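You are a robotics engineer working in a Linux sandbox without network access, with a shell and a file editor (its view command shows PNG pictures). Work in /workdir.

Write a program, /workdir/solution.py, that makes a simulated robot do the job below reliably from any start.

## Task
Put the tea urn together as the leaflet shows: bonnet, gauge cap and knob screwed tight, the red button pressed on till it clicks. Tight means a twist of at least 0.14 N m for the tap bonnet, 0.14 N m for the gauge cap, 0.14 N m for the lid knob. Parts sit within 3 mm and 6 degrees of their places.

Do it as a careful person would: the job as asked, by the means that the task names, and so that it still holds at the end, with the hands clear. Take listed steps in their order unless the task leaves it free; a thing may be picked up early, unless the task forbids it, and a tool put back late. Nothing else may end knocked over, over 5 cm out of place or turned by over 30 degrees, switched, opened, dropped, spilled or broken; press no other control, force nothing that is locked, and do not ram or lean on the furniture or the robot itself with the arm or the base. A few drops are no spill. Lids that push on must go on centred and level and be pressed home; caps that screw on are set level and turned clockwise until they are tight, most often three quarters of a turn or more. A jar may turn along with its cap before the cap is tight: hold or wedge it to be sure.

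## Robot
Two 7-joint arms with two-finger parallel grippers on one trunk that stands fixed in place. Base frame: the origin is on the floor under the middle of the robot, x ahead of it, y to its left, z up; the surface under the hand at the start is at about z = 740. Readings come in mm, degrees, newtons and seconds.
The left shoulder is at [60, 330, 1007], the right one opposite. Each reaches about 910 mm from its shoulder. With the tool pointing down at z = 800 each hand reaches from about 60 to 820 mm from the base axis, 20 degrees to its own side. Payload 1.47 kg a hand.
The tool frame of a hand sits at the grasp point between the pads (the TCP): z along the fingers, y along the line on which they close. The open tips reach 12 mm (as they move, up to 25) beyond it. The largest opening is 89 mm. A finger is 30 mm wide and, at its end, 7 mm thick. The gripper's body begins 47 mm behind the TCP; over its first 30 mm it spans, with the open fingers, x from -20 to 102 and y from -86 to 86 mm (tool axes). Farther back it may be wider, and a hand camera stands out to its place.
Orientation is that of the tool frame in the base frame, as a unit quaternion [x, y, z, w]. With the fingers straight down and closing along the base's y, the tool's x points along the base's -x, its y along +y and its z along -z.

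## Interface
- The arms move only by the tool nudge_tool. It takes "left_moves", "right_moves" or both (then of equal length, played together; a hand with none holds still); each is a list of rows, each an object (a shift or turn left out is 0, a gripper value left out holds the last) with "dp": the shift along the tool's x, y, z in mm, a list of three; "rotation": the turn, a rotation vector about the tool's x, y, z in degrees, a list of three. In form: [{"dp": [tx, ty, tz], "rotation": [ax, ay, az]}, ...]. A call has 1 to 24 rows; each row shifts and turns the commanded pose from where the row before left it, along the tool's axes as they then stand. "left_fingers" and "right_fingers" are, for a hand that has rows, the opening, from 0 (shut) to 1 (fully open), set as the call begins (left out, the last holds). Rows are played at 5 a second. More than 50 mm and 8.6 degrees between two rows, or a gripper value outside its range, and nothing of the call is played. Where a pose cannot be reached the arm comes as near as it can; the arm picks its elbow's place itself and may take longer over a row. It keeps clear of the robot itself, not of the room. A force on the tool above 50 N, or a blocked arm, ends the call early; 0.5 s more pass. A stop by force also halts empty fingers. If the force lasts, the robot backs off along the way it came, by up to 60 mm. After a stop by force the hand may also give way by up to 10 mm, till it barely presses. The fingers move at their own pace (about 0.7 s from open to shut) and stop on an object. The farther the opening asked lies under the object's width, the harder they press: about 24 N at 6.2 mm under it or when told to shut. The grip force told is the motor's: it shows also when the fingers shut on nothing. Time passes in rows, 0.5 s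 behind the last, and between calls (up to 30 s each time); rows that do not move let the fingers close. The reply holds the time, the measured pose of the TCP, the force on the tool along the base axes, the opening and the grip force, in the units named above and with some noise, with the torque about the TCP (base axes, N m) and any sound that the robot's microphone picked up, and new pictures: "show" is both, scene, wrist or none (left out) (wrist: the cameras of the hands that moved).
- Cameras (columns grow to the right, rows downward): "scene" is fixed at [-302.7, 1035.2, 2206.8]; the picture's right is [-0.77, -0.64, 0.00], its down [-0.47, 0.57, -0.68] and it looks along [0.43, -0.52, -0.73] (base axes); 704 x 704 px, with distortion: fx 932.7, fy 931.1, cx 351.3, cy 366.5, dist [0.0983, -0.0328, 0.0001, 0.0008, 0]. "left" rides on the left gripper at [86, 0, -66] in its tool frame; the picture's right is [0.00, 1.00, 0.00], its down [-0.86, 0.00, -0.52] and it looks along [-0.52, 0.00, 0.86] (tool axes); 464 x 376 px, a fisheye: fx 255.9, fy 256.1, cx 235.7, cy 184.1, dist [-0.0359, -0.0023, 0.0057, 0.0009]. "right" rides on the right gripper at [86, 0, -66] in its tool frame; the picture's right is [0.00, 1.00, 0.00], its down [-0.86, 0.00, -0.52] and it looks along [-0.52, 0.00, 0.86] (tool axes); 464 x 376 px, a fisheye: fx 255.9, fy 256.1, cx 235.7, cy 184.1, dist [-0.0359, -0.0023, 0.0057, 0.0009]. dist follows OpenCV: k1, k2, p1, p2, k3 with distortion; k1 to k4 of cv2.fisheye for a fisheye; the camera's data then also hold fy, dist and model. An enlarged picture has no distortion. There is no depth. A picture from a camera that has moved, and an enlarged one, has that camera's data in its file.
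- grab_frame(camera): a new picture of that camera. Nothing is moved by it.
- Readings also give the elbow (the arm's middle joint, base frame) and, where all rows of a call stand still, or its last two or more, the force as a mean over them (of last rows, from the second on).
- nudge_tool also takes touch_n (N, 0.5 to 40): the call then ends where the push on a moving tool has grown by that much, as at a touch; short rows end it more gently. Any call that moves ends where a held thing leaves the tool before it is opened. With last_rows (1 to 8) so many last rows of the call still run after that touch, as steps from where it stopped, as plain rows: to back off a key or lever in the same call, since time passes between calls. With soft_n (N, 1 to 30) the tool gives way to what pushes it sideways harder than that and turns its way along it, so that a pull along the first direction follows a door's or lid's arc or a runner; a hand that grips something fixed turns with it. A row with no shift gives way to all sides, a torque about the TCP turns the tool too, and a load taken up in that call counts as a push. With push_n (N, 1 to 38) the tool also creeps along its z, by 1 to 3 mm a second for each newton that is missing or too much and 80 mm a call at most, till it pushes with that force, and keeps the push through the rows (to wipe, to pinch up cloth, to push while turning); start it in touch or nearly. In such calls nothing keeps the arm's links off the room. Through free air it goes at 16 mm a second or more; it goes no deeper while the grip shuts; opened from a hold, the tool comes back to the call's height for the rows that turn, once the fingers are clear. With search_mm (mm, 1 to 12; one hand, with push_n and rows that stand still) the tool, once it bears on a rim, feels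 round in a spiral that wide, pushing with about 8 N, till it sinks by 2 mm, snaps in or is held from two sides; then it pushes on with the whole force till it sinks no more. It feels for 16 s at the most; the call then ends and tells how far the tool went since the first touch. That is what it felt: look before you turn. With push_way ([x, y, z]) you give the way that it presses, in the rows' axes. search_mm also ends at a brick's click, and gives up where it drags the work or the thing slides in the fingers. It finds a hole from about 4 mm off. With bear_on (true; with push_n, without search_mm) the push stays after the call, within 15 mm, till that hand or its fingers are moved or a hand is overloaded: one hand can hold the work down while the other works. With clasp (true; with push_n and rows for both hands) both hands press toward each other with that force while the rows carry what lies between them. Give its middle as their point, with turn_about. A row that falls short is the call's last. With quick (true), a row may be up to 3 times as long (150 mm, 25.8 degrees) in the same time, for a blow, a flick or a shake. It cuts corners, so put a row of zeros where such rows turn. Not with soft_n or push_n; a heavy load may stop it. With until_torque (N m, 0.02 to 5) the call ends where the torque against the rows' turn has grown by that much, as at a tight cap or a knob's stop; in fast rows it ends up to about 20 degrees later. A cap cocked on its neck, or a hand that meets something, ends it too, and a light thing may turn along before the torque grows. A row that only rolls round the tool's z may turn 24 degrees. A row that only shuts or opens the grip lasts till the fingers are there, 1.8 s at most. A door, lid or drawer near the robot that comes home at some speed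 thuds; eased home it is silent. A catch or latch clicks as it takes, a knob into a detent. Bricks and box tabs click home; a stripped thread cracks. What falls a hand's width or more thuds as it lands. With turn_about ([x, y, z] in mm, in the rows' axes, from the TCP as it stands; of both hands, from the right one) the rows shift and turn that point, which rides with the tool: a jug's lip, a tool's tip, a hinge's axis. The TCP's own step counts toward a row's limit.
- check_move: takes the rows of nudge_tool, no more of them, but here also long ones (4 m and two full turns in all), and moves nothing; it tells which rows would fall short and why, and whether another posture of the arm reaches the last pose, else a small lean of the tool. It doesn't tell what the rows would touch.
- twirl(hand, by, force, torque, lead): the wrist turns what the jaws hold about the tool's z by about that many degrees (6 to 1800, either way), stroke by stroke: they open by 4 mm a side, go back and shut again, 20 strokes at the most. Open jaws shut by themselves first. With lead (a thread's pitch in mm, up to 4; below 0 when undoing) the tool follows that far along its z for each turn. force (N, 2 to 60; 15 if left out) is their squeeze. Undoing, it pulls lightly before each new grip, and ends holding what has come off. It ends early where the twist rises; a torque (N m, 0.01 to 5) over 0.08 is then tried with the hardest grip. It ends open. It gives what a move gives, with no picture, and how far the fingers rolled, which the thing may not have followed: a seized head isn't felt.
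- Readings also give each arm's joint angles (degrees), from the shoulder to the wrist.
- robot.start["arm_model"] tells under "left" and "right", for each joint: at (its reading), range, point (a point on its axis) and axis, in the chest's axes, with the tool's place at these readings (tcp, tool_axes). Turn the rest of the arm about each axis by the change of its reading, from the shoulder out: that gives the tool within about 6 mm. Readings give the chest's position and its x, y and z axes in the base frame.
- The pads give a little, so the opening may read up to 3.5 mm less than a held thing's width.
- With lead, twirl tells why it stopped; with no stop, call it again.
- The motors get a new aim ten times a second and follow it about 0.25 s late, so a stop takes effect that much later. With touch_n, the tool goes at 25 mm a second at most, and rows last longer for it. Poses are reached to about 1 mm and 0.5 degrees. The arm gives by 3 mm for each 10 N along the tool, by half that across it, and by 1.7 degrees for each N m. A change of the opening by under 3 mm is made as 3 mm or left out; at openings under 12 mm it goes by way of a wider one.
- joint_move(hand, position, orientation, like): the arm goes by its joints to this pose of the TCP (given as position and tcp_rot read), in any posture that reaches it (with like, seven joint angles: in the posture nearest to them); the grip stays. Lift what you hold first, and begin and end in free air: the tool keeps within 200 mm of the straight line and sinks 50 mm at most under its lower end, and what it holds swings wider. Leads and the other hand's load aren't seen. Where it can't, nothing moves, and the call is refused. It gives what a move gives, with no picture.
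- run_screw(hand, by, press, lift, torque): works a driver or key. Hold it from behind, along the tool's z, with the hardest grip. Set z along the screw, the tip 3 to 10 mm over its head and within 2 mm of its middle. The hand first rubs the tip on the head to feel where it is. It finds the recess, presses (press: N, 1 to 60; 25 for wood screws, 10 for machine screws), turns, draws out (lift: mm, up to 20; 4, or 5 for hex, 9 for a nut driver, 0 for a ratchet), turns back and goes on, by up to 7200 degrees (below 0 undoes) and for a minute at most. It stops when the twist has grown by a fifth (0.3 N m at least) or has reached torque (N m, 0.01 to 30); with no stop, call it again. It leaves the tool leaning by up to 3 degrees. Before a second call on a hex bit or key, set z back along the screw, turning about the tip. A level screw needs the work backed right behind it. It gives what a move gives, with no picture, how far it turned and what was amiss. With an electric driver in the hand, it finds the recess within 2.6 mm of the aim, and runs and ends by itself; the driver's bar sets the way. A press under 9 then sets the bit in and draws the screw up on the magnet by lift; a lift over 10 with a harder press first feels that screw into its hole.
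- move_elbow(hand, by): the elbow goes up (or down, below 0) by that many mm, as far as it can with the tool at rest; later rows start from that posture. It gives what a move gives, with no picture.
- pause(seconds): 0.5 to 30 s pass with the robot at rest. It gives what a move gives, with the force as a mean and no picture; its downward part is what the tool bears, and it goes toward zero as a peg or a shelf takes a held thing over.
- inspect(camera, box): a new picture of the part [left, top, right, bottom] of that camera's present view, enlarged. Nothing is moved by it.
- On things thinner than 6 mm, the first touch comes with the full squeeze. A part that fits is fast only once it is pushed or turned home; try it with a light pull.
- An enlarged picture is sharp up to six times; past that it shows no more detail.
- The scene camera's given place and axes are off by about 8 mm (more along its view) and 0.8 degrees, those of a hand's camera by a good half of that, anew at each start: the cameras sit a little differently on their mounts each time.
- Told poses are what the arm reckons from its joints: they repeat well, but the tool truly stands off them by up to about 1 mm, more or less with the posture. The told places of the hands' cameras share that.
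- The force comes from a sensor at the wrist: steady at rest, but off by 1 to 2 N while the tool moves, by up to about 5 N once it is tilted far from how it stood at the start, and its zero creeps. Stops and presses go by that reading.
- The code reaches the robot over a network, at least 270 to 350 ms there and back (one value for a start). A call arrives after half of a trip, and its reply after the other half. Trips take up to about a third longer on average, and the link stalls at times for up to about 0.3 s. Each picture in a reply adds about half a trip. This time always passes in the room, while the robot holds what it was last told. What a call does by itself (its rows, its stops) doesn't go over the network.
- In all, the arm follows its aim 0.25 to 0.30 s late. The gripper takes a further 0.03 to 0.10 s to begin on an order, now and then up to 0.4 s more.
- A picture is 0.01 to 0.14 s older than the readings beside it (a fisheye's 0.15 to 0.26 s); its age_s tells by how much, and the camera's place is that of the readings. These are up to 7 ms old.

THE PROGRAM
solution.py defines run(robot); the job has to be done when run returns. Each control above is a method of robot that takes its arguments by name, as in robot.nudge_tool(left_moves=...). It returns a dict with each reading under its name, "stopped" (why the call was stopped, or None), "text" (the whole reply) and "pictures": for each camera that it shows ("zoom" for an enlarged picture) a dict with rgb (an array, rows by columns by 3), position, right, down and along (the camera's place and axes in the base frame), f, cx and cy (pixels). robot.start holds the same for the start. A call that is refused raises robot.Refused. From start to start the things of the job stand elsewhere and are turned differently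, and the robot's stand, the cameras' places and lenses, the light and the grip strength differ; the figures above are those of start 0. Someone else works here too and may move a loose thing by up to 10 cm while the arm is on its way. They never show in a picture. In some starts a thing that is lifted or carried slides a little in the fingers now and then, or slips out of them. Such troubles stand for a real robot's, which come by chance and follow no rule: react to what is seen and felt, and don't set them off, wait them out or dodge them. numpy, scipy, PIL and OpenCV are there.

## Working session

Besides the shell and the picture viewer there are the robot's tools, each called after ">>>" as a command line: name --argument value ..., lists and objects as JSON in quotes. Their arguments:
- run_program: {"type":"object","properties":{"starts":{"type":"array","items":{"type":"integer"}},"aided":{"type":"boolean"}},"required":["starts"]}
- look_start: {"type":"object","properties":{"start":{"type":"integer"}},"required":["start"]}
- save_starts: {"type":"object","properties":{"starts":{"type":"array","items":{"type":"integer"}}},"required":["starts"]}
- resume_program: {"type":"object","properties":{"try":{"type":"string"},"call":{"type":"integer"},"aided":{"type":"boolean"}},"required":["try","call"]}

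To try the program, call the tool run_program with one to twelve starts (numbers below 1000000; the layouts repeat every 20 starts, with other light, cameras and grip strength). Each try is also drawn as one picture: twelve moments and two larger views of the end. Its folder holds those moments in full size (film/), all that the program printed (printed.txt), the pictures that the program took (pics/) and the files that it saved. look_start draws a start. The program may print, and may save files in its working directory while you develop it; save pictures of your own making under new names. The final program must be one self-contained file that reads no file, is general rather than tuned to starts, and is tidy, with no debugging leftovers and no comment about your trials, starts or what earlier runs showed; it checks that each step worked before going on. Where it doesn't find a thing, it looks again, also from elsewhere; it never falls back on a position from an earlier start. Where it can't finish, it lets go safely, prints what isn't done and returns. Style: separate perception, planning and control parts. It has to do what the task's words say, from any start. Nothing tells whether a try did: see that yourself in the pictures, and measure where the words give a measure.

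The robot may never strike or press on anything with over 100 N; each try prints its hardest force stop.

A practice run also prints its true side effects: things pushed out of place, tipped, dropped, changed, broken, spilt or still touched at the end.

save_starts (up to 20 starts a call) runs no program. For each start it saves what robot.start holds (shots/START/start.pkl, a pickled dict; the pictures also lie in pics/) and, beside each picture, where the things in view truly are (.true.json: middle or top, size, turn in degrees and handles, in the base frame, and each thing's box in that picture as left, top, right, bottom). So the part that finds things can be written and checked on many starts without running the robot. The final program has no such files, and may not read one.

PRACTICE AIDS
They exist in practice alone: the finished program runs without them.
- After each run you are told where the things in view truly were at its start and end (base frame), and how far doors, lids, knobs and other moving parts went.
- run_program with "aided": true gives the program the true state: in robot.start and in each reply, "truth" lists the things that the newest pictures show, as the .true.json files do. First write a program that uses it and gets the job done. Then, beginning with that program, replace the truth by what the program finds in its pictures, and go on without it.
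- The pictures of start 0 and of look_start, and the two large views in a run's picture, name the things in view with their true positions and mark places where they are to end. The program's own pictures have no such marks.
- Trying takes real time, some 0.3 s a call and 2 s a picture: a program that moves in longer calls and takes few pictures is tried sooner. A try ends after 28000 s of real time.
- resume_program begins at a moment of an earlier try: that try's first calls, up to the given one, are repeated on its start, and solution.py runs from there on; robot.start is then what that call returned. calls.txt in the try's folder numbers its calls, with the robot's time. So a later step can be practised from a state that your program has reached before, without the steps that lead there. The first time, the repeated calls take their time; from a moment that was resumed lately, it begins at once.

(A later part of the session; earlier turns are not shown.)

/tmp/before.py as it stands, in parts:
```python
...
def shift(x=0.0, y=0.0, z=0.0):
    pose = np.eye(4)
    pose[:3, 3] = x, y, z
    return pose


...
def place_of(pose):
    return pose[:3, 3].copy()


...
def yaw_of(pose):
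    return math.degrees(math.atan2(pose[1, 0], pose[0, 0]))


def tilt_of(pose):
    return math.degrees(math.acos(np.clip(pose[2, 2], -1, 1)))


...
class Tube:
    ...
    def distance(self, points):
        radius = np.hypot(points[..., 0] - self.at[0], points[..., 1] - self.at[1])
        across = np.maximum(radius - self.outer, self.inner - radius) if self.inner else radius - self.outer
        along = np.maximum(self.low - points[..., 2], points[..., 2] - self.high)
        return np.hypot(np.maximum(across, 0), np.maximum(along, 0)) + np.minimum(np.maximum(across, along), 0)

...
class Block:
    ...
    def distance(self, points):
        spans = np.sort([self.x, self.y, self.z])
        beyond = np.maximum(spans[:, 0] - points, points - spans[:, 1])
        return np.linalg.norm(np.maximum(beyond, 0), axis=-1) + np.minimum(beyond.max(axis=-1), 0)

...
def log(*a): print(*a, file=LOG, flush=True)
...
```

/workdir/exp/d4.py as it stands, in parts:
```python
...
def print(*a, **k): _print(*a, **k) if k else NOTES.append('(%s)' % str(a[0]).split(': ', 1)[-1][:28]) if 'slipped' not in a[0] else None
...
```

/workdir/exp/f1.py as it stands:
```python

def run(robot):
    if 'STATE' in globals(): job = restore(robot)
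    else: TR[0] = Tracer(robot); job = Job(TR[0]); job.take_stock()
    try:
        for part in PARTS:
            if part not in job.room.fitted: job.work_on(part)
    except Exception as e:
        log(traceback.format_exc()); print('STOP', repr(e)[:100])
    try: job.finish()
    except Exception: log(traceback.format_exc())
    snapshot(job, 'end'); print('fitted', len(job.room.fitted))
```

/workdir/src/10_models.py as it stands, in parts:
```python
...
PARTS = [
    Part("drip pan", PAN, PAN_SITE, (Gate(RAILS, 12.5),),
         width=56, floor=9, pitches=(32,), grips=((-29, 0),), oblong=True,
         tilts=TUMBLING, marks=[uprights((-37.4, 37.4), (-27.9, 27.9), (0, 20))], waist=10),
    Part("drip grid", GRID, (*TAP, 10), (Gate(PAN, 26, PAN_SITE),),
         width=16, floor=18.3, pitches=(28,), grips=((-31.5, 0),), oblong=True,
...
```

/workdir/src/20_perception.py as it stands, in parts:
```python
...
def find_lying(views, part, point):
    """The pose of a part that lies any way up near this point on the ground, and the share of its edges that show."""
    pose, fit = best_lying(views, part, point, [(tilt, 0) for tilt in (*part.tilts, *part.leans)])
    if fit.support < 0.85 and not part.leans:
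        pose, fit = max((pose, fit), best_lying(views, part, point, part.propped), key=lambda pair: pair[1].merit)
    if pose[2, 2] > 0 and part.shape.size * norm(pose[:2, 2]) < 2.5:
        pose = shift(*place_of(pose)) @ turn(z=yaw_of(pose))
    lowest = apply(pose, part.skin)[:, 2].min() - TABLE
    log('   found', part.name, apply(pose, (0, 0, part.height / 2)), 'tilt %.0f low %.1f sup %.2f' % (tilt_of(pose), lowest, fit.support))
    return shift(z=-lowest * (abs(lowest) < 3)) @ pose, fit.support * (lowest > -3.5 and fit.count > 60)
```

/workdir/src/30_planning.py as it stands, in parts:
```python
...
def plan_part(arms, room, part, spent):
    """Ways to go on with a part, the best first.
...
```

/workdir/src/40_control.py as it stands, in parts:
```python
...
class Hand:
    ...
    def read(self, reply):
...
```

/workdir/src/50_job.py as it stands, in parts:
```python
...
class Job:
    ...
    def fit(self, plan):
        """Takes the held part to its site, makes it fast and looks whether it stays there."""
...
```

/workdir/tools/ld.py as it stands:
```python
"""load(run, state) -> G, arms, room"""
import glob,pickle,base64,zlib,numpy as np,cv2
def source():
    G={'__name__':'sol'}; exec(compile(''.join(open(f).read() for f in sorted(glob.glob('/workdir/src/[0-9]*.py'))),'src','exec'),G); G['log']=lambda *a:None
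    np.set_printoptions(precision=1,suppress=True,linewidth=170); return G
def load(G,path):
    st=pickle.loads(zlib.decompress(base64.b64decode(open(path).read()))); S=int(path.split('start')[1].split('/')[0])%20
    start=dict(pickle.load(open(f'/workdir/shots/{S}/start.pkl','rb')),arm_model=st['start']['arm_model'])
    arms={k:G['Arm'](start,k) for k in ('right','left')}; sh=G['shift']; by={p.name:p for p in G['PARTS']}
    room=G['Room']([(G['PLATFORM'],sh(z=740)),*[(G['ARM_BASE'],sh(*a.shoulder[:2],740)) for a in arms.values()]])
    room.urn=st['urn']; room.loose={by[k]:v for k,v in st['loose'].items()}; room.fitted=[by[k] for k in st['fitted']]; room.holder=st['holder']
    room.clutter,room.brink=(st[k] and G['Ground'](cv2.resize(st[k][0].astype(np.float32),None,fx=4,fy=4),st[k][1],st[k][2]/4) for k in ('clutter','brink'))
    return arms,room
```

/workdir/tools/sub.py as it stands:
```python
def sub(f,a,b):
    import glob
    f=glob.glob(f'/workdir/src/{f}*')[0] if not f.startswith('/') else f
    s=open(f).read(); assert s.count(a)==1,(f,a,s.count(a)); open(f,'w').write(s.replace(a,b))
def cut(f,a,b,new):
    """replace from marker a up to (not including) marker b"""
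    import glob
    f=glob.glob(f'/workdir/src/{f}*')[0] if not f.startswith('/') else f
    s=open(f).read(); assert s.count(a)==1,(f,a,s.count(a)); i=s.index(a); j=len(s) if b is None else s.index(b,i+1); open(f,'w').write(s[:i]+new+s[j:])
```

```bash
cd /workdir; cat > /tmp/fc.py <<'EOF'
import sys,glob,re; sys.path.insert(0,'/workdir/tools')
from ld import *
G=source()
rows=[]
for d in sorted(glob.glob('/workdir/runs/0[23]*')):
    try: L=open(d+'/log.txt').read()
    except: continue
    f=re.findall(r'found ([a-z ]+) \[([^\]]+)\] tilt (\d+) low (\S+) sup (\S+)',L)
    sts=sorted(glob.glob(d+'/state_*'))
    if not f or not sts: continue
    try: arms,room=load(G,sts[-1])
    except Exception as e: continue
    if room.clutter is None: continue
    for n,p,t,lo,s in f:
        p=np.array(p.split(),float)
        if float(s)>0.6 and float(lo)>-3.5:
            rows.append((float(room.clutter.distance(p[None])[0]),float(room.brink.distance(p[None])[0]),d[-12:],n,p,t,s))
rows.sort(key=lambda r:r[0])
for r in rows[:45]: print('%.0f %.0f'%r[:2],*r[2:])
print(len(rows))
print('far out')
for r in rows:
    if abs(r[4][1])>520: print('%.0f %.0f'%r[:2],*r[2:])
EOF
python3 /tmp/fc.py | head -90
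```

```text
-3 120 /022_start29 gauge tube [ 585.7 -723.1  769.7] 106 0.61
-3 120 /022_start29 gauge tube [ 585.8 -722.8  770.9] 102 0.63
-3 120 /022_start29 gauge tube [ 585.6 -722.7  769.4] 102 0.63
-0 120 /022_start29 gauge tube [ 593.9 -723.5  744.8] 91 0.64
1 120 /024_start21 tap bonnet [ 530.  -743.4  757.4] 90 0.64
3 120 036_start114 lid knob [ 676.5 -702.7  760.3] 72 0.81
5 120 /022_start29 gauge tube [ 514.7 -732.9  763.4] 104 0.70
13 120 /022_start29 gauge tube [ 427.9 -699.7  766.5] 105 0.61
36 66 /022_start38 drip grid [554.  603.  751.7] 176 0.68
40 87 /025_start55 gauge tube [ 691.6 -768.1  765.4] 103 0.62
40 98 /025_start55 gauge tube [ 681.8 -762.3  772.6] 111 0.65
44 120 /022_start32 lid knob [ 578.1 -549.5  752.2] 0 0.97
45 86 /022_start29 drip pan [634.4 482.1 749.7] 179 0.96
48 120 /027_start73 pump stem [858.1 -19.9 776.5] 122 0.62
52 120 /030_start83 tap spring [ 679.2 -735.9  748.5] 114 0.71
54 114 /022_start29 drip pan [624.8 453.7 750.3] 0 0.99
62 120 /025_start55 gauge tube [ 538.6 -742.4  766.4] 93 0.63
63 120 /031_start29 drip pan [615.4 395.3 749.9] 0 0.99
70 83 /030_start77 drip pan [610.2 482.7 750.8] 0 0.93
70 120 /024_start27 tap spring [574.6 102.1 746.4] 0 0.90
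71 120 /022_start37 gauge tube [ 548.6 -470.   748. ] 89 0.98
71 120 /022_start37 gauge tube [ 548.5 -470.   747.9] 89 0.99
71 120 /022_start37 gauge tube [ 548.2 -469.8  745.7] 90 0.98
73 120 /022_start37 gauge tube [ 547.1 -468.9  746. ] 90 0.98
73 120 /022_start37 gauge tube [ 547.1 -468.9  746.8] 89 0.98
73 120 /022_start37 gauge tube [ 547.1 -468.9  746.2] 90 0.98
73 120 /024_start20 gauge cap [ 640.4 -422.6  754.6] 180 1.00
77 120 /023_start41 tap plunger [ 740.3 -707.1  746.5] 93 0.70
78 120 /023_start41 tap plunger [ 740.9 -706.7  747.2] 94 0.68
79 120 /027_start66 leaf basket [626.9 181.3 763.1] 0 1.00
79 120 /023_start40 gauge cap [ 690.8 -418.3  754.2] 0 0.99
79 120 /031_start29 drip pan [598.7 394.  750.1] 0 0.98
81 120 /024_start28 gauge tube [ 501.2 -383.2  746.5] 90 0.99
84 120 /030_start83 tap spring [ 707.  -760.7  749.1] 55 0.63
85 120 /030_start83 tap spring [ 708.7 -765.   749.8] 54 0.68
88 120 /027_start73 pump stem [ 644.3 -721.3  778.3] 81 0.76
89 120 /031_start22 tap spring [ 566.2 -461.8  745.9] 92 0.79
92 120 /028_start73 pump stem [ 644.1 -723.4  778.7] 76 0.65
92 120 /024_start26 lid knob [ 609.2 -499.2  752.4] 0 0.95
94 120 /024_start28 gauge tube [ 520.3 -359.8  745.6] 90 1.00
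95 120 036_start114 lid knob [ 787.2 -778.5  761.1] 112 0.77
95 120 /022_start31 drip pan [633.5 367.8 750.5] 0 0.98
96 105 /031_start21 drip pan [708.9 407.2 750.5] 0 0.99
96 111 /022_start29 drip pan [580.3 458.9 768.1] 90 0.99
96 104 /022_start29 drip pan [580.  464.9 750.3] 0 1.00
412
far out
-3 120 /022_start29 gauge tube [ 585.7 -723.1  769.7] 106 0.61
-3 120 /022_start29 gauge tube [ 585.8 -722.8  770.9] 102 0.63
-3 120 /022_start29 gauge tube [ 585.6 -722.7  769.4] 102 0.63
-0 120 /022_start29 gauge tube [ 593.9 -723.5  744.8] 91 0.64
1 120 /024_start21 tap bonnet [ 530.  -743.4  757.4] 90 0.64
3 120 036_start114 lid knob [ 676.5 -702.7  760.3] 72 0.81
5 120 /022_start29 gauge tube [ 514.7 -732.9  763.4] 104 0.70
13 120 /022_start29 gauge tube [ 427.9 -699.7  766.5] 105 0.61
36 66 /022_start38 drip grid [554.  603.  751.7] 176 0.68
40 87 /025_start55 gauge tube [ 691.6 -768.1  765.4] 103 0.62
40 98 /025_start55 gauge tube [ 681.8 -762.3  772.6] 111 0.65
44 120 /022_start32 lid knob [ 578.1 -549.5  752.2] 0 0.97
52 120 /030_start83 tap spring [ 679.2 -735.9  748.5] 114 0.71
62 120 /025_start55 gauge tube [ 538.6 -742.4  766.4] 93 0.63
77 120 /023_start41 tap plunger [ 740.3 -707.1  746.5] 93 0.70
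78 120 /023_start41 tap plunger [ 740.9 -706.7  747.2] 94 0.68
84 120 /030_start83 tap spring [ 707.  -760.7  749.1] 55 0.63
85 120 /030_start83 tap spring [ 708.7 -765.   749.8] 54 0.68
88 120 /027_start73 pump stem [ 644.3 -721.3  778.3] 81 0.76
92 120 /028_start73 pump stem [ 644.1 -723.4  778.7] 76 0.65
95 120 036_start114 lid knob [ 787.2 -778.5  761.1] 112 0.77
106 120 /028_start73 pump stem [ 645.1 -738.6  753.4] 101 0.73
107 120 /024_start21 tap bonnet [ 734.8 -737.9  757.3] 90 0.66
108 120 /024_start21 tap bonnet [ 737.2 -738.9  755.3] 93 0.62
110 120 /027_start73 pump stem [ 665.3 -747.2  773.1] 120 0.67
118 120 /027_start73 pump stem [ 642.1 -751.3  758.9] 101 0.65
118 120 /028_start73 pump stem [ 641.4 -751.9  760.1] 101 0.68
120 -120 /022_start29 gauge tube [ 79.8 710.8 818.4] 3 0.77
120 120 /024_start21 gauge cap [ 592.  -533.   755.5] 90 0.99
120 65 /025_start62 gauge tube [ 969.4 -665.2  766.7] 107 0.85
120 120 /028_start73 pump stem [ 664.4 -759.5  775.3] 122 0.68
120 120 /031_start25 leaf basket [ 385.2 -611.   769.1] 2 0.79
120 95 /035_start90 drip pan [537.1 568.6 750.4] 0 0.97
```

```bash
cd /workdir; cp -r src src_old13; cat > /tmp/e1.py <<'EOF'
exec(open('/workdir/tools/sub.py').read())
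sub('20','''    return shift(z=-lowest * (abs(lowest) < 3)) @ pose, fit.support * (lowest > -3.5 and fit.count > 60)''',
'''    trust = (lowest > -3.5 and fit.count > 30 * min(len(views), 2)) * (1.0 if len(views) > 1 else 0.88)
    return shift(z=-lowest * (abs(lowest) < 3)) @ pose, trust * fit.support''')
sub('20','''    """The pose of a part that lies any way up near this point on the ground, and the share of its edges that show."""''',
'''    """The pose of a part that lies any way up near this point on the ground, and how surely it does.

    That is the share of its edges that show; a single view counts for less, since clutter can fool it.
    """''')
EOF
python3 /tmp/e1.py; cat > /tmp/k1.py <<'EOF'
import sys,time; sys.path.insert(0,'/workdir/tools')
from ld import *
G=source(); globals().update(G)
arms,room=load(G,'/workdir/runs/036_start114/state_787_surveyed.b64')
knob=[p for p in PARTS if p.name=='lid knob'][0]
print([p.name for p in room.fitted], place_of(room.urn))
room.loose={knob:shift(748.7,24.8,740)}
t=time.time(); pl=plan_part(arms,room,knob,0); print(time.time()-t)
for p in pl[:5]: print(p.side,p.final,'pitch',180-tilt_of(p.grasp),'yaw',yaw_of(p.grasp),'risk',p.risk,'cost',p.cost,place_of(p.release))
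EOF
python3 /tmp/k1.py
```

```text
['drip pan', 'drip grid', 'tap plunger', 'tap spring', 'tap bonnet', 'red tap button', 'gauge tube', 'gauge cap', 'pump stem', 'leaf basket', 'white filter disc', 'water spreader', 'sealing ring', 'urn lid'] [559.1   0.  740. ]
1.8366844654083252
left True pitch 24.0 yaw 104.99999999999997 risk 9.180389192541671 cost 30.00481468785763 [ 558.6   -0.9 1044.3]
```

```bash
cd /workdir; cat src/30_planning.py
```

```text
# ======================================================================================
# Planning: postures, clearance and grasps
# ======================================================================================

SAFE = 22.0   # a grasp that costs more than this is near the end of the arm's reach or near other things
PLAY, SIDE_PLAY, TIGHT_PLAY = 20.0, 11.0, 5.0   # how much wider the fingers open than a part that stands, lies, or is hemmed in
SIDE_RISE = CARRYING = 60.0   # how high a fallen part is lifted, and how high any part is carried at least


class Arm:
    """The kinematics of one arm, always with the elbow straight up."""

    def __init__(self, start, side):
        model = start["arm_model"][side]
        chest = shift(*start["chest position"])
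        chest[:3, :3] = np.array(start["chest axes"], float).T
        self.sign = 1 if side == "left" else -1
        self.home, self.limits = np.array(model["at"]), np.array(model["range"])
        self.points, self.axes = apply(chest, model["point"]), unit(np.array(model["axis"]) @ chest[:3, :3].T)
        self.tool = shift(*apply(chest, model["tcp"]))
        self.tool[:3, :3] = Rotation.from_matrix(chest[:3, :3] @ np.array(model["tool_axes"]).T).as_matrix()
        self.shoulder = self.points[0]

    def forward(self, joints):
        """The tool's pose, and a point on each joint's axis with that axis."""
        turns = Rotation.from_rotvec(self.axes * np.radians(joints - self.home)[:, None]).as_matrix()
        chain, points, axes = np.eye(4), np.empty((7, 3)), np.empty((7, 3))
        for i, (point, axis, link) in enumerate(zip(self.points, self.axes, turns)):
            points[i], axes[i] = chain[:3, :3] @ point + chain[:3, 3], chain[:3, :3] @ axis
            chain[:3, 3] += chain[:3, :3] @ (point - link @ point)
            chain[:3, :3] = chain[:3, :3] @ link
        return chain @ self.tool, points, axes

    def bearing(self, point):
        return math.degrees(math.atan2(point[1] - self.shoulder[1], point[0] - self.shoulder[0]))

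    def solve(self, pose, margin=4.0, bend=0.0):
        """Joint angles for this pose of the tool, or None where it is near a limit or bends the elbow too little."""
        free = [0, 1, 3, 4, 5, 6]
        joints = np.array([-self.sign * self.bearing(place_of(pose)), 5, 0, 95, 0, 85, 0.0])
        tool, _, axes = self.forward(joints)
        joints[6] = math.degrees(math.atan2(np.cross(tool[:3, 0], pose[:3, 0]) @ axes[6], tool[:3, 0] @ pose[:3, 0]))
        for _ in range(25):
            tool, points, axes = self.forward(joints)
            miss = np.r_[(pose - tool)[:3, 3] / 300, cv2.Rodrigues(pose[:3, :3] @ tool[:3, :3].T)[0].ravel()]
            if norm(miss) < 1e-3:
                joints[6] = wrap(joints[6])
                spare = np.minimum(joints - self.limits[:, 0], self.limits[:, 1] - joints)
                return joints if spare.min() > margin and joints[3] > max(24 + margin, bend) else None
            slopes = np.vstack([np.cross(axes, tool[:3, 3] - points).T / 300, axes.T])[:, free]
            step = np.degrees(np.linalg.solve(slopes.T @ slopes + 1e-3 * np.eye(6), slopes.T @ miss))
            joints[free] += step * min(1.0, 30 / abs(step).max())
        return None

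    def arc(self, start, end, count=9):
        """Poses of the tool while the joints go straight from one posture to another."""
        return [self.forward(joints)[0] for joints in np.linspace(start, end, count)]

    def loaded_arc(self, start, end, count):
        """The same with a load in the hand: the robot then keeps its tilt, or changes it in the shortest way."""
        poses = self.arc(start, end, count)
        first, last = poses[0][2, :3], poses[-1][2, :3]
        ups = [apply(turn_towards(first, last, share), first) for share in np.linspace(0, 1, count)]
        return [about(place_of(pose), turn_towards(pose[:3, :3] @ up, UP)) @ pose for pose, up in zip(poses, ups)]

    def open_arc(self, start, end, loaded):
        """The arc between two postures: the one for a load only where the arm reaches all along it."""
        poses = self.loaded_arc(start, end, 9)
        return poses if loaded and all(self.solve(pose, 1.0, 31.0) is not None for pose in poses[1:-1]) else self.arc(start, end)

    def forearm(self, joints):
        """Middles of balls that cover the arm from the elbow to the gripper. The wrist sits in a fork on its outer side."""
        tool, points, axes = self.forward(joints)
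        wrist, fork = points[5], 55 * self.sign * axes[5]
        back = axes[4] * np.sign(axes[4] @ (points[3] - wrist))
        corners = [points[3], wrist + 290 * back, wrist + 210 * back, wrist + 130 * back, wrist + 60 * back + fork,
                   wrist + fork, wrist - 0.15 * fork, *apply(tool, [(0, 0, -285), (0, 0, -215)])]
        return np.vstack([np.linspace(first, last, 3) for first, last in zip(corners, corners[1:])])

    def strain(self, joints):
        """Grows as the arm comes near full stretch or the end of a joint's range, or folds onto its shoulder."""
        spare = np.minimum(joints - self.limits[:, 0], self.limits[:, 1] - joints)
        folded = joints[3] > 162 and abs(joints[4]) > 70
        return float(np.sum(np.maximum(0, 1 - spare / 30) ** 2) * 10 + max(0.0, 55 - joints[3]) / 2
                     + abs(joints[4]) / 15 + 40 * folded)


@dataclass
class Room:
    """What is known to stand where."""
    stand: list                                 # shapes and poses of the robot's own fixed parts
    urn: np.ndarray = None
    holder: np.ndarray = None
    loose: dict = field(default_factory=dict)   # part: pose
    fitted: list = field(default_factory=list)
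    clutter: Ground = None                      # things that are no part of the job
    brink: Ground = None                        # the table's edges

    def site(self, part):
        return self.urn @ shift(*part.site)

    def ceiling(self):
        """Above this height the air is free everywhere."""
        return TABLE + 25 + max([270] + [part.site[2] + part.height for part in self.fitted])

    def fixed(self):
        """Shapes and poses of the urn, of the parts in it, and of the tube's holder."""
        things = [(URN, self.urn), (HOLDER, self.holder), *((part.shape, self.site(part)) for part in self.fitted)]
        return [(shape, pose) for shape, pose in things if pose is not None]

    def blockers(self):
        """What hides the table and the urn's plate from view."""
        return [(BODY, self.urn), *((part.shape, self.site(part)) for part in self.fitted)]

    def things(self, but=None):
        return self.fixed() + [(part.shape, pose) for part, pose in self.loose.items() if part is not but]

    def around(self, point, but=None):
        """The things that may hide this point from a hand's camera."""
        return [(shape, pose) for shape, pose in self.things(but) if norm((place_of(pose) - point)[:2]) < shape.size + 80]

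    def ground_at(self, point):
        """The point over this one that lies on the table or on something flat."""
        points = [np.array([*point[:2], TABLE + rise]) for rise in range(14)]
        return next((trial for trial in points if clearance(self.things(), trial[None] + 0.5 * UP, 1.0) > 0), points[0])

    def is_open(self, point):
        """Whether this point is on the table and clear of the clutter."""
        return min(self.clutter.distance(point[None]), self.brink.distance(point[None]) + 10) > 0

    def crowding(self, points):
        """Grows as these points come near the clutter."""
        low = points[points[:, 2] < TABLE + 290]
        gaps = self.clutter.distance(low) + 0.22 * (low[:, 2] - TABLE)
        return (max(0.0, 45 - gaps.min(initial=45)) / 10) ** 2


def clearance(things, points, enough):
    """How far these points stay from the things; it tells no more than enough."""
    for shape, pose in things:
        near = points[np.linalg.norm(points - pose[:3, 3], axis=1) < shape.size + enough]
        if len(near):
            enough = min(enough, shape.distance(apply(inverse(pose), near)).min())
    return enough


def leeway(arm, room, joints, points, but):
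    """How far the forearm and these points of the hand stay from all known things."""
    things = room.things(but)
    return min(clearance(things + room.stand, points, 30.0), clearance(things, arm.forearm(joints), 80.0) - 50)


@dataclass
class Plan:
    """How one hand takes a part and where it lets it go."""
    side: str
    width: float
    play: float              # by how much the fingers open wider than that as they come down
    in_part: np.ndarray
    grasp: np.ndarray
    release: np.ndarray
    risk: float              # the cost of taking the part
    cost: float
    final: bool = True       # if not, the part is set down on the table, from where it can be taken better

    @property
    def opening(self):
        return min(FULL_OPENING, self.width + self.play)


def is_upright(pose):
    return tilt_of(pose) < 30


def tips_over(pitch):
    """The pose of the finger tips when they reach down to the origin. A leaning hand holds things nearer the pads' lower corner."""
    pad = np.clip(pitch / 2.5, -12, 12)
    return shift(z=(PAD_HALF_WIDTH - 2 - abs(pad)) * math.sin(math.radians(abs(pitch)))) @ attitude(0, pitch) @ shift(x=-pad)


def grasp_in_part(part, grip, pitch):
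    """The tool's pose in the part's frame."""
    return shift(*grip, part.floor) @ tips_over(pitch) @ shift(z=-tip_reach(part.width))


def look_height(part):
    """How far above its grasp the hand stops to look at a part."""
    return part.height - part.floor + 22 + 0.6 * part.radius


def start_height(part, pose):
    """From how far above the hand comes straight down to a part at this pose."""
    return look_height(part) if is_upright(pose) else SIDE_RISE


def hover_pose(part, tool):
    """Where the hand holds a part to look at it and its gates, given the tool's pose with the part at its site."""
    away = unit(-tool[:3, 0] * (1, 1, 0))
    return shift(*(part.hover + part.aside * away)) @ tool


def pose_cost(arm, room, tools, skin, part, margin):
    """The cost of the hand's way through these poses, the lowest first, or None if it can't be done."""
    postures = [arm.solve(tool, 8.0) for tool in tools]
    if any(joints is None or abs(postures[0][6] - joints[6]) > 90 for joints in postures):
        return None
    points = np.vstack([apply(tool, skin) for tool in tools])
    clear = leeway(arm, room, postures[0], points, part)
    if clear < margin:
        return None
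    crowding = room.crowding(points) + room.crowding(arm.forearm(postures[0]) - 50 * UP)
    return max(map(arm.strain, postures)) + 60 / clear + abs(postures[0][6]) / 60 + crowding


def cheapest(arm, room, part, in_part, ways, skin, margin):
    """Cost and first pose of the best of these ways from which the hand can also rise with the part."""
    costs = [(pose_cost(arm, room, tools, skin, part, margin), tools) for tools in ways]
    body = np.vstack([skin, apply(inverse(in_part), part.skin)])
    for cost, tools in sorted((pair for pair in costs if pair[0] is not None), key=lambda pair: pair[0]):
        if way_up(arm, room, tools[-1], body, part):
            return cost, tools[0]
    return None, None


def plan_release(arm, room, part, in_part):
    """The best pose of the tool with the part at its site."""
    skin = hand_shape(part.width + 8).skin(12)
    if part.oblong:
        yaws = [0]
    elif part.site[:2] == TAP:
        yaws = [arm.sign * yaw for yaw in (10, 25, 40)]
    else:
        yaws = range(0, 360, 20)
    tools = [room.site(part) @ turn(z=yaw) @ in_part for yaw in yaws]
    ways = [[*(shift(z=rise) @ tool for rise in np.linspace(part.drop, part.over - part.site[2], 3)),
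             hover_pose(part, tool), shift(*part.entry) @ hover_pose(part, tool)] for tool in tools]
    return cheapest(arm, room, part, in_part, ways, skin[skin[:, 2] < -20], 0.5)


def plan_pick(arm, room, part, in_part, pose, step=15):
    """The best pose of the tool on the part where it stands at this pose."""
    skin = hand_shape(part.width + PLAY).skin(12)
    tools = [pose @ turn(z=yaw) @ in_part for yaw in range(0, 360, 180 if part.oblong else step)]
    ways = [[shift(z=rise) @ tool for rise in np.linspace(0, look_height(part) + 5, 3)] for tool in tools
            if apply(tool, skin)[:, 2].min() > TABLE + 0.6]
    return cheapest(arm, room, part, in_part, ways, skin, 4.0)


def grasps(arms, part, pose, pitches):
    """Each hand that is near enough, with each way of holding the part and the cost of choosing these."""
    for (side, arm), pitch, grip in itertools.product(arms.items(), pitches, part.grips):
        beyond = -arm.sign * pose[1, 3]
        if beyond < 230 and norm(place_of(pose) - arm.shoulder) < 950:
            yield side, grasp_in_part(part, grip, pitch), abs(pitch) / (1.5 if part.thread else 3) + max(0.0, beyond) / 15


def plan_direct(arms, room, part, pose):
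    """Ways to bring a part from this pose to its site, the best first."""
    plans = []
    for side, in_part, cost in grasps(arms, part, pose, part.pitches):
        risk, grasp = plan_pick(arms[side], room, part, in_part, pose)
        more, release = (None, None) if grasp is None else plan_release(arms[side], room, part, in_part)
        if release is not None:
            plans.append(Plan(side, part.width, PLAY, in_part, grasp, release, risk, risk + cost + more))
    return sorted(plans, key=lambda plan: plan.cost)


def free_places(room, part, radius):
    """Places on the open table with this much room round them, the handiest first."""
    places = np.array(list(itertools.product(range(280, 700, 20), range(-480, 481, 20), [TABLE])))
    places = places[np.minimum(room.clutter.distance(places) - 25, room.brink.distance(places)) > radius + 15]
    things = room.things(part) + [(URN, room.urn @ shift(z=-200))]
    gaps = [shape.distance(apply(inverse(pose), places + height * UP)) for shape, pose in things for height in (3, 40)]
    spare = np.minimum(np.min(gaps, axis=0) - radius, 90)
    behind_urn = (places[:, 0] > room.urn[0, 3] + 60) & (abs(places[:, 1] - room.urn[1, 3]) < 200)
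    order = np.argsort(0.15 * abs(places[:, 1]) + 0.15 * abs(places[:, 0] - 450) + 60 * behind_urn - spare)
    return apart(places[order][spare[order] > 15], 50)[:14]


def is_free(room, part, points):
    """Whether these points of a part lie on the open table, with room round them."""
    edges = min(room.clutter.distance(points).min() - 25, room.brink.distance(points).min())
    return min(edges, clearance(room.things(part), points, 16.0)) > 15


def free_spots(room, part):
    """Poses on the open table at which a part could be stood, the handiest first."""
    yaws = range(0, 180, 30) if part.oblong else (0,)
    return [shift(*place) @ turn(z=yaw) for place in free_places(room, part, max(part.radius, part.height / 2)) for yaw in yaws]


def plan_relay(arms, room, part):
    """Ways to set a part down where a hand can take it well, the best first."""
< truncated lines 296-386 >
...(tilt_of(tool) < 160 and room.crowding(apply(tool, skin[skin[:, 2] < -30])) > 8):
        return math.inf
    forearm = arm.forearm(arm.solve(tool))
    from_other_shoulder = np.linalg.norm(forearm[:, :2] - arm.shoulder[:2] * (1, -1), axis=1).min()
    free = min(clearance(room.stand, forearm[6:], 80.0), forearm[:, 2].min() - TABLE) > 60 and from_other_shoulder > 240
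    return cost if free and way_up(arm, room, shift(z=SIDE_RISE) @ tool, skin, part) else math.inf


def plan_lay_down(arm, room, part, hold):
    """Where to let a part go on the open table. If it doesn't stand yet, the hand has to be able to go on from there."""
    def cost_at(pose, hold):
        return leaning_cost(arm, room, part, pose @ hold.in_part, hold.width + SIDE_PLAY)

    points = apply(hold.end, part.skin)
    rests = shift(z=TABLE - points[:, 2].min()) @ hold.end
    onward = side_holds(part, rests, (0, part.tipping))[:5] if 60 < tilt_of(rests) < 120 else []
    for place in free_places(room, part, min(40.0, norm(np.ptp(points[:, :2], axis=0)) / 2)):
        spots = [shift(*place[:2]) @ turn(z=yaw) for yaw in range(0, 360, 30) if place[1] * arm.sign > -150]
        spots = [spot for spot in spots if is_free(room, part, apply(spot, points))]
        for cost, spot in sorted(((cost_at(spot @ hold.end, hold), spot) for spot in spots), key=lambda pair: pair[0]):
            if cost < SAFE and (not onward or any(cost_at(spot @ rests, other) < SAFE for other in onward)):
                return cost, spot @ hold.end @ hold.in_part
    return None, None


def plan_holds(arms, room, part, pose, holds, limit, play=SIDE_PLAY, final=False):
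    """Ways to go on with a part by the best of those holds whose risk is under the limit, the best first."""
    picks, plans = [], []
    for hold, (side, arm) in itertools.product(holds, arms.items()):
        if len(picks) < 12 and pose[1, 3] * arm.sign > -230:
            risk = leaning_cost(arm, room, part, pose @ hold.in_part, hold.width + play)
            if risk < limit:
                picks.append((Plan(side, hold.width, play, hold.in_part, pose @ hold.in_part, None, risk, risk + hold.cost, final), hold))
    for pick, hold in sorted(picks, key=lambda pair: pair[0].cost)[:3]:
        arm = arms[pick.side]
        more, release = plan_release(arm, room, part, hold.in_part) if final else plan_lay_down(arm, room, part, hold)
        if release is not None:
            plans.append(replace(pick, release=release, cost=pick.cost + more))
    return sorted(plans, key=lambda plan: plan.cost)


def plan_righting(arms, room, part):
    """Safe ways to turn a fallen part upright, or else part of the way.

    The tube can't be stood on the table, so it goes to its site in the hold in which it was turned.
    """
    pose = room.loose[part]
    poses = [pose, pose @ about((0, 0, part.height / 2), turn(x=180))] if part.either_way else [pose]
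    upright = (0,) if part.stands else (0, part.tipping / 2, part.tipping)
    for tilts in [upright, *((tilt,) for tilt in sorted(part.tilts)[1:] if tilt < tilt_of(pose) - 20)]:
        final = bool(part.stands) and tilts is upright
        plans = [plan for way in poses for plan in plan_holds(arms, room, part, way, side_holds(part, way, tilts), SAFE, final=final)]
        if plans:
            return sorted(plans, key=lambda plan: plan.cost)
    return []


def plan_rescue(arms, room, part):
    """Ways to take a part out of a tight spot and put it in the open just as it lies."""
    pose = room.loose[part]
    holds = pinches(part, pose)
    return plan_holds(arms, room, part, pose, holds, math.inf) or plan_holds(arms, room, part, pose, holds, math.inf, TIGHT_PLAY)


def plan_part(arms, room, part, spent):
    """Ways to go on with a part, the best first.

    It is first set down elsewhere if it is awkward to take, or if no more direct ways are left than have been spent in vain.
    """
    if not is_upright(room.loose[part]):
        return plan_righting(arms, room, part) or plan_rescue(arms, room, part)
    plans = plan_direct(arms, room, part, room.loose[part])
    if not part.stands and (len(plans) <= spent or not any(plan.risk < SAFE for plan in plans)):
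        relays = plan_relay(arms, room, part)
        plans = sorted(plans + relays, key=lambda plan: plan.risk + (0 if plan.final else 8))
    return plans or plan_rescue(arms, room, part)


def looks_from(arm, room, point, height):
    """Up to three poses at this height from which the hand sees a point on the table well, from sides that lie far apart."""
    skin, choices, looks = hand_shape(FULL_OPENING).skin(20), [], {}
    for yaw, pitch in itertools.product(range(0, 360, 30), (0, 25)):
        tool = shift(*point[:2], TABLE) @ attitude(yaw, pitch) @ shift(z=-height)
        cost = pose_cost(arm, room, [tool], skin, None, 12.0)
        if cost is not None and cost < 1.5 * SAFE and room.crowding(apply(tool, skin)) < 2 and way_up(arm, room, tool, skin):
            choices.append((cost + pitch / 5, yaw, tool))
    for _, yaw, tool in sorted(choices, key=lambda choice: choice[0]):
        if len(looks) < 3 and all(abs(wrap(yaw - other)) >= 90 for other in looks):
            looks[yaw] = tool
    return sorted(looks.values(), key=lambda tool: arm.solve(tool)[6])


def plan_looks(arms, room, point, height):
    """The hand that sees a point on the table from the most sides, and its poses: higher up where there is too little room."""
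    choices = [(side, looks_from(arm, room, point, height + rise)) for rise in (0, 70) for side, arm in
               sorted(arms.items(), key=lambda pair: -point[1] * pair[1].sign) if point[1] * arm.sign > -120]
    return next((choice for choice in choices if len(choice[1]) > 1), max(choices, key=lambda choice: len(choice[1])))


def plan_stroke(arm, room, part, tool, axis):
    """The angles, from this pose, between which the hand can turn about a part that it screws on."""
    skin = hand_shape(part.width + 10).skin(12)
    skin = skin[skin[:, 2] < -20]

    def limit(step):
        angle, joints = 0, arm.solve(tool, 1.0)
        while joints is not None and abs(angle) < 330:
            pose = about(axis, turn(z=angle + step)) @ tool
            ahead = arm.solve(pose, 12.0)
            if ahead is None or abs(ahead - joints).max() > 20:
                break
            if leeway(arm, room, ahead, apply(shift(z=-part.thread) @ pose, skin), part) < 3:
                break
            angle, joints = angle + step, ahead
        return angle

    return limit(5), limit(-5)


def foot_pose(facing, point, height, fulcrum=None):
    """A part's pose with its foot at this height over a point: upright, or on the line to a fulcrum."""
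    pose = shift(*point[:2], TABLE + height) @ turn(z=facing)
    if fulcrum is None:
        return pose
    return about(point, turn_towards(UP, fulcrum - point)) @ pose


def descent(first, last, marks):
    """Heights on the way down: in short steps near the marks, where a touch is likely."""
    heights = [first]
    while heights[-1] > last:
        near = any(-3 < heights[-1] - mark < 8 for mark in marks)
        heights.append(max(last, heights[-1] - (1.0 if near else 4.0)))
    return heights


# Where to try when a part comes down on an edge. Pictures are least sure along x, the way to the camera.
PECKS = [(0, 0), (-1, 0), (1, 0), (-0.5, -0.9), (0.5, 0.9), (-0.5, 0.9), (0.5, -0.9), (-2, 0), (2, 0),
         (1.5, 0.9), (-1.5, -0.9), (1.5, -0.9), (-1.5, 0.9), (0, 1.8), (0, -1.8)]
SIDE_PECKS = [(0, 0), (0, 1), (0, -1), (0, 2), (0, -2), (0, 3), (0, -3)]


def can_rise(room, pose, body, height):
    """Whether nothing overhangs the hand for this far up."""
    return all(clearance(room.fixed(), apply(shift(z=rise) @ pose, body), 6.0) > 5 for rise in spaced(0, height, 25) if rise > 12)


def way_up(arm, room, pose, body, but=None, wary=True):
    """Poses from this one to above the ceiling: straight up, and sideways where the arm's reach ends or something overhangs."""
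    way, bend = [pose], 31.0 * wary
    need = room.ceiling() - apply(pose, body)[:, 2].min()
    if need <= 0:
        return way
    if arm.solve(shift(z=need) @ pose, 1.0, bend) is not None and (not wary or can_rise(room, pose, body, need)):
        return [pose, shift(z=need) @ pose]
    for rise in np.diff(spaced(0, need, 30)):
        choices = []
        for aside in 0, 15, 30, 50:
            for row in circle(aside, rise, step=aside / 2)[:, :3] if aside else [rise * UP]:
                trial = shift(*row) @ way[-1]
                joints = arm.solve(trial, 1.0, bend)
                if joints is not None:
                    points = np.vstack([apply(blend(way[-1], trial, share), body) for share in (0.5, 1)])
                    choices.append((leeway(arm, room, joints, points, but) - room.crowding(points), trial))
            if choices and max(clear for clear, _ in choices) > 8:
                break
        else:
            return None
        way.append(max(choices, key=lambda choice: choice[0] + arm.solve(choice[1], 1.0)[3] / 2)[1])
    return way


def way_across(arm, room, first, last, body, depth=0):
    """Joint moves between two poses above the ceiling, with stops where one move would stray."""
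    start, end = arm.solve(first, 1.0), arm.solve(last, 1.0)
    if start is not None and end is not None and depth < 2:
        poses = arm.arc(start, end)
        sag = room.ceiling() - min(apply(pose, body)[:, 2].min() for pose in poses)
        if sag > 10 or norm((poses[4] - blend(first, last, 0.5))[:3, 3]) > 120:
            halfway = way_up(arm, room, poses[4], body)
            if halfway:
                return (way_across(arm, room, first, halfway[-1], body, depth + 1)
                        + way_across(arm, room, halfway[-1], last, body, depth + 1))
    return [(last, end)]


def plan_route(arm, room, here, body, goal, last_body):
    """The way to a goal: poses up to the free air, joint moves across it, and poses down again."""
    up, down = (way_up(arm, room, *end) or way_up(arm, room, *end, wary=False) for end in ((here, body), (goal, last_body)))
    if up is None or down is None or arm.solve(goal, 1.0) is None:
        return None
    across = way_across(arm, room, up[-1], down[-1], body) if mismatch(up[-1], down[-1]) > 0.1 else []
    return up[1:], across, down[-2::-1]


def least_height(room, points, margin):
    """How low over the table these points can come down from the ceiling, keeping this margin."""
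    things, height = room.things() + room.stand, room.ceiling() - TABLE
    points = points + (TABLE - points[:, 2].min()) * UP
    for lower in spaced(height, CARRYING, 20)[1:]:
        if clearance(things, points + lower * UP, margin) < margin or room.crowding(points + lower * UP):
            break
        height = lower
    return height


def hops(arm, way, postures, slack):
    """Joint moves that follow a way of poses, straying from each by no more than its slack."""
    strays = [norm((pose - passed)[:3, 3]) for pose, passed in zip(way, arm.arc(postures[0], postures[-1], len(way)))] / slack
    worst = int(np.argmax(strays))
    if strays[worst] < 1 or worst in (0, len(way) - 1):
        return [(way[-1], postures[-1])]
    return [hop for half in (slice(worst + 1), slice(worst, None)) for hop in hops(arm, way[half], postures[half], slack[half])]


def ways_round(urn, way, load):
    """Ways like this one that take a load round either side of the urn, if this one takes it across: what falls in is lost."""
    places = np.array([complex(*(apply(pose, load) - place_of(urn))[:2]) for pose in way])
    first, last, shares = places[0], places[-1], np.linspace(0, 1, len(way))
    if abs(places).min() > min(abs(first), abs(last), 125) - 15 or min(abs(first), abs(last)) < 90:
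        return
    short = np.angle(last / first)
    for sweep in short, short - math.copysign(2 * math.pi, short):
        aside = np.linspace(abs(first), abs(last), len(way)) * np.exp(1j * (np.angle(first) + sweep * shares)) - places
        yield [shift(step.real, step.imag) @ pose for step, pose in zip(aside, way)]


def low_route(arm, room, here, way, goal, body):
    """A route along a way that is no higher than the things on it ask for, or None if the arm can't follow it."""
    clouds = np.array([apply(pose, body) for pose in way])
    gone = np.r_[0, np.cumsum(np.linalg.norm(np.diff(clouds[..., :2], axis=0), axis=2).max(axis=1))]
    lows = clouds[..., 2].min(axis=1) - TABLE
    margins = np.minimum(30, 2 + 0.3 * np.minimum(gone, gone[-1] - gone))
    needs = np.array([lows[0], *map(least_height, itertools.repeat(room), clouds[1:-1], margins[1:-1]), lows[-1]])
    heights = np.max(needs - 1.5 * np.maximum(abs(gone[:, None] - gone) - 25, 0), axis=1)
    way = [shift(z=height - low) @ pose for pose, height, low in zip(way, heights, lows)]
    postures = [arm.solve(pose, 1.0, 31.0) for pose in way]
    if any(joints is None or clearance(room.things(), arm.forearm(joints), 80.0) < 62 for joints in postures):
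        return None
    if abs(np.diff(postures, axis=0)).max() > 90:
        return None
    if not (can_rise(room, here, body, heights[0] - lows[0]) and can_rise(room, goal, body, heights[-1] - lows[-1])):
        return None
    return way[:1], hops(arm, way, postures, 1 + (margins + heights - needs) / 2), [goal]


def best_low_route(arm, room, here, goal, body, load):
    """A low route for a hand with a load at this point, round the urn if that can be done; None if there is none."""
    start, end = arm.solve(here, 1.0), arm.solve(goal, 1.0)
    if start is None or end is None:
        return None
    direct, fine = (arm.loaded_arc(start, end, 3 + int(mismatch(here, goal) / step)) for step in (15, 10))
    routes = (low_route(arm, room, here, way, goal, body) for way in (*ways_round(room.urn, fine, load), direct))
    return next(filter(None, routes), None)


def plan_carry(arm, room, here, goal, body, load):
    """The route for a hand with a load: low all the way, else from the free air over one end or both, else high."""
    route = best_low_route(arm, room, here, goal, body, load)
    high = None if route else plan_route(arm, room, here, body, goal, body)
    if high is None or not high[1]:
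        return route or high
    up, across, down = high
    first, last = (up or [here])[-1], across[-1][0]
    for before, start, end, after in ([], here, last, down), (up, first, goal, []), (up, first, last, down):
        route = best_low_route(arm, room, start, end, body, load)
        if route:
            return before + route[0], route[1], route[2] + after
    return high


def within_reach(arm, pose):
    """This pose, drawn towards the shoulder as far as the arm needs it to be."""
    inward = unit((arm.shoulder - place_of(pose)) * (1, 1, 0))
    trials = (shift(*(way * inward)) @ pose for way in range(0, 200, 15))
    return next((trial for trial in trials if arm.solve(trial) is not None), None)
```

```bash
cd /workdir; cat tools/final.py; cat tools/mockall.sh; cat tools/dev.sh; bash tools/dev.sh exp/f1.py; timeout 500 bash tools/mockall.sh 2>&1 | tail -25 | cut -c1-200
```

```text
"""builds the final solution.py (no log lines, no dev wrapper)"""
import glob, re, py_compile, subprocess, time
text=''.join(open(f).read() for f in sorted(glob.glob('/workdir/src/[0-9]*.py')))
text=''.join(l for l in text.splitlines(True) if not l.lstrip().startswith('log('))
assert not re.search(r'(?<![.\w])log\(',text)
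open('/workdir/solution.py','w').write(text); py_compile.compile('/workdir/solution.py',doraise=True)
print(len(text.splitlines()),'lines, longest',max(map(len,text.splitlines())),time.strftime('%H:%M'))
cd /workdir; python3 tools/mock.py 0 1 2 3 4 5 6 7 8 9 > /tmp/o1 2>&1 & python3 tools/mock.py 10 11 12 13 14 15 16 17 18 19 > /tmp/o2 2>&1; wait; cat /tmp/o1 /tmp/o2 | grep -v "^fitted 15" | uniq -c | cut -c1-200
#!/bin/bash
# dev.sh main.py [state.b64]
cd /workdir; cat src/[0-9]*.py exp/dev.py > solution.py
[ -n "$2" ] && echo "STATE='$(cat $2)'" >> solution.py
cat $1 >> solution.py; python3 -m py_compile solution.py; date
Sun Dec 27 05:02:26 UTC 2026
      1 mock 0 done 1125 s, 592 calls, cpu 28
      1 UNREACHABLE right [ 467.1 -322.7 1130. ] None
      1 mock 1 done 1093 s, 611 calls, cpu 31
      1 mock 2 done 1033 s, 553 calls, cpu 20
      1 mock 3 done 1134 s, 611 calls, cpu 24
      1 UNREACHABLE right [ 412.37 -339.3  1130.  ] None
      1 mock 4 done 1057 s, 548 calls, cpu 16
      1 mock 5 done 1089 s, 559 calls, cpu 16
      1 mock 6 done 1102 s, 577 calls, cpu 18
      1 mock 7 done 1029 s, 541 calls, cpu 18
      1 mock 8 done 991 s, 526 calls, cpu 21
      1 mock 9 done 1119 s, 583 calls, cpu 16
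      1 mock 10 done 1101 s, 574 calls, cpu 18
      1 mock 11 done 1132 s, 594 calls, cpu 17
      1 mock 12 done 1009 s, 536 calls, cpu 17
      1 mock 13 done 1109 s, 584 calls, cpu 29
      1 mock 14 done 1159 s, 634 calls, cpu 29
      1 mock 15 done 1154 s, 629 calls, cpu 30
      1 mock 16 done 1009 s, 541 calls, cpu 19
      1 mock 17 done 1063 s, 567 calls, cpu 22
      1 mock 18 done 1150 s, 584 calls, cpu 18
      1 mock 19 done 1053 s, 562 calls, cpu 17
```

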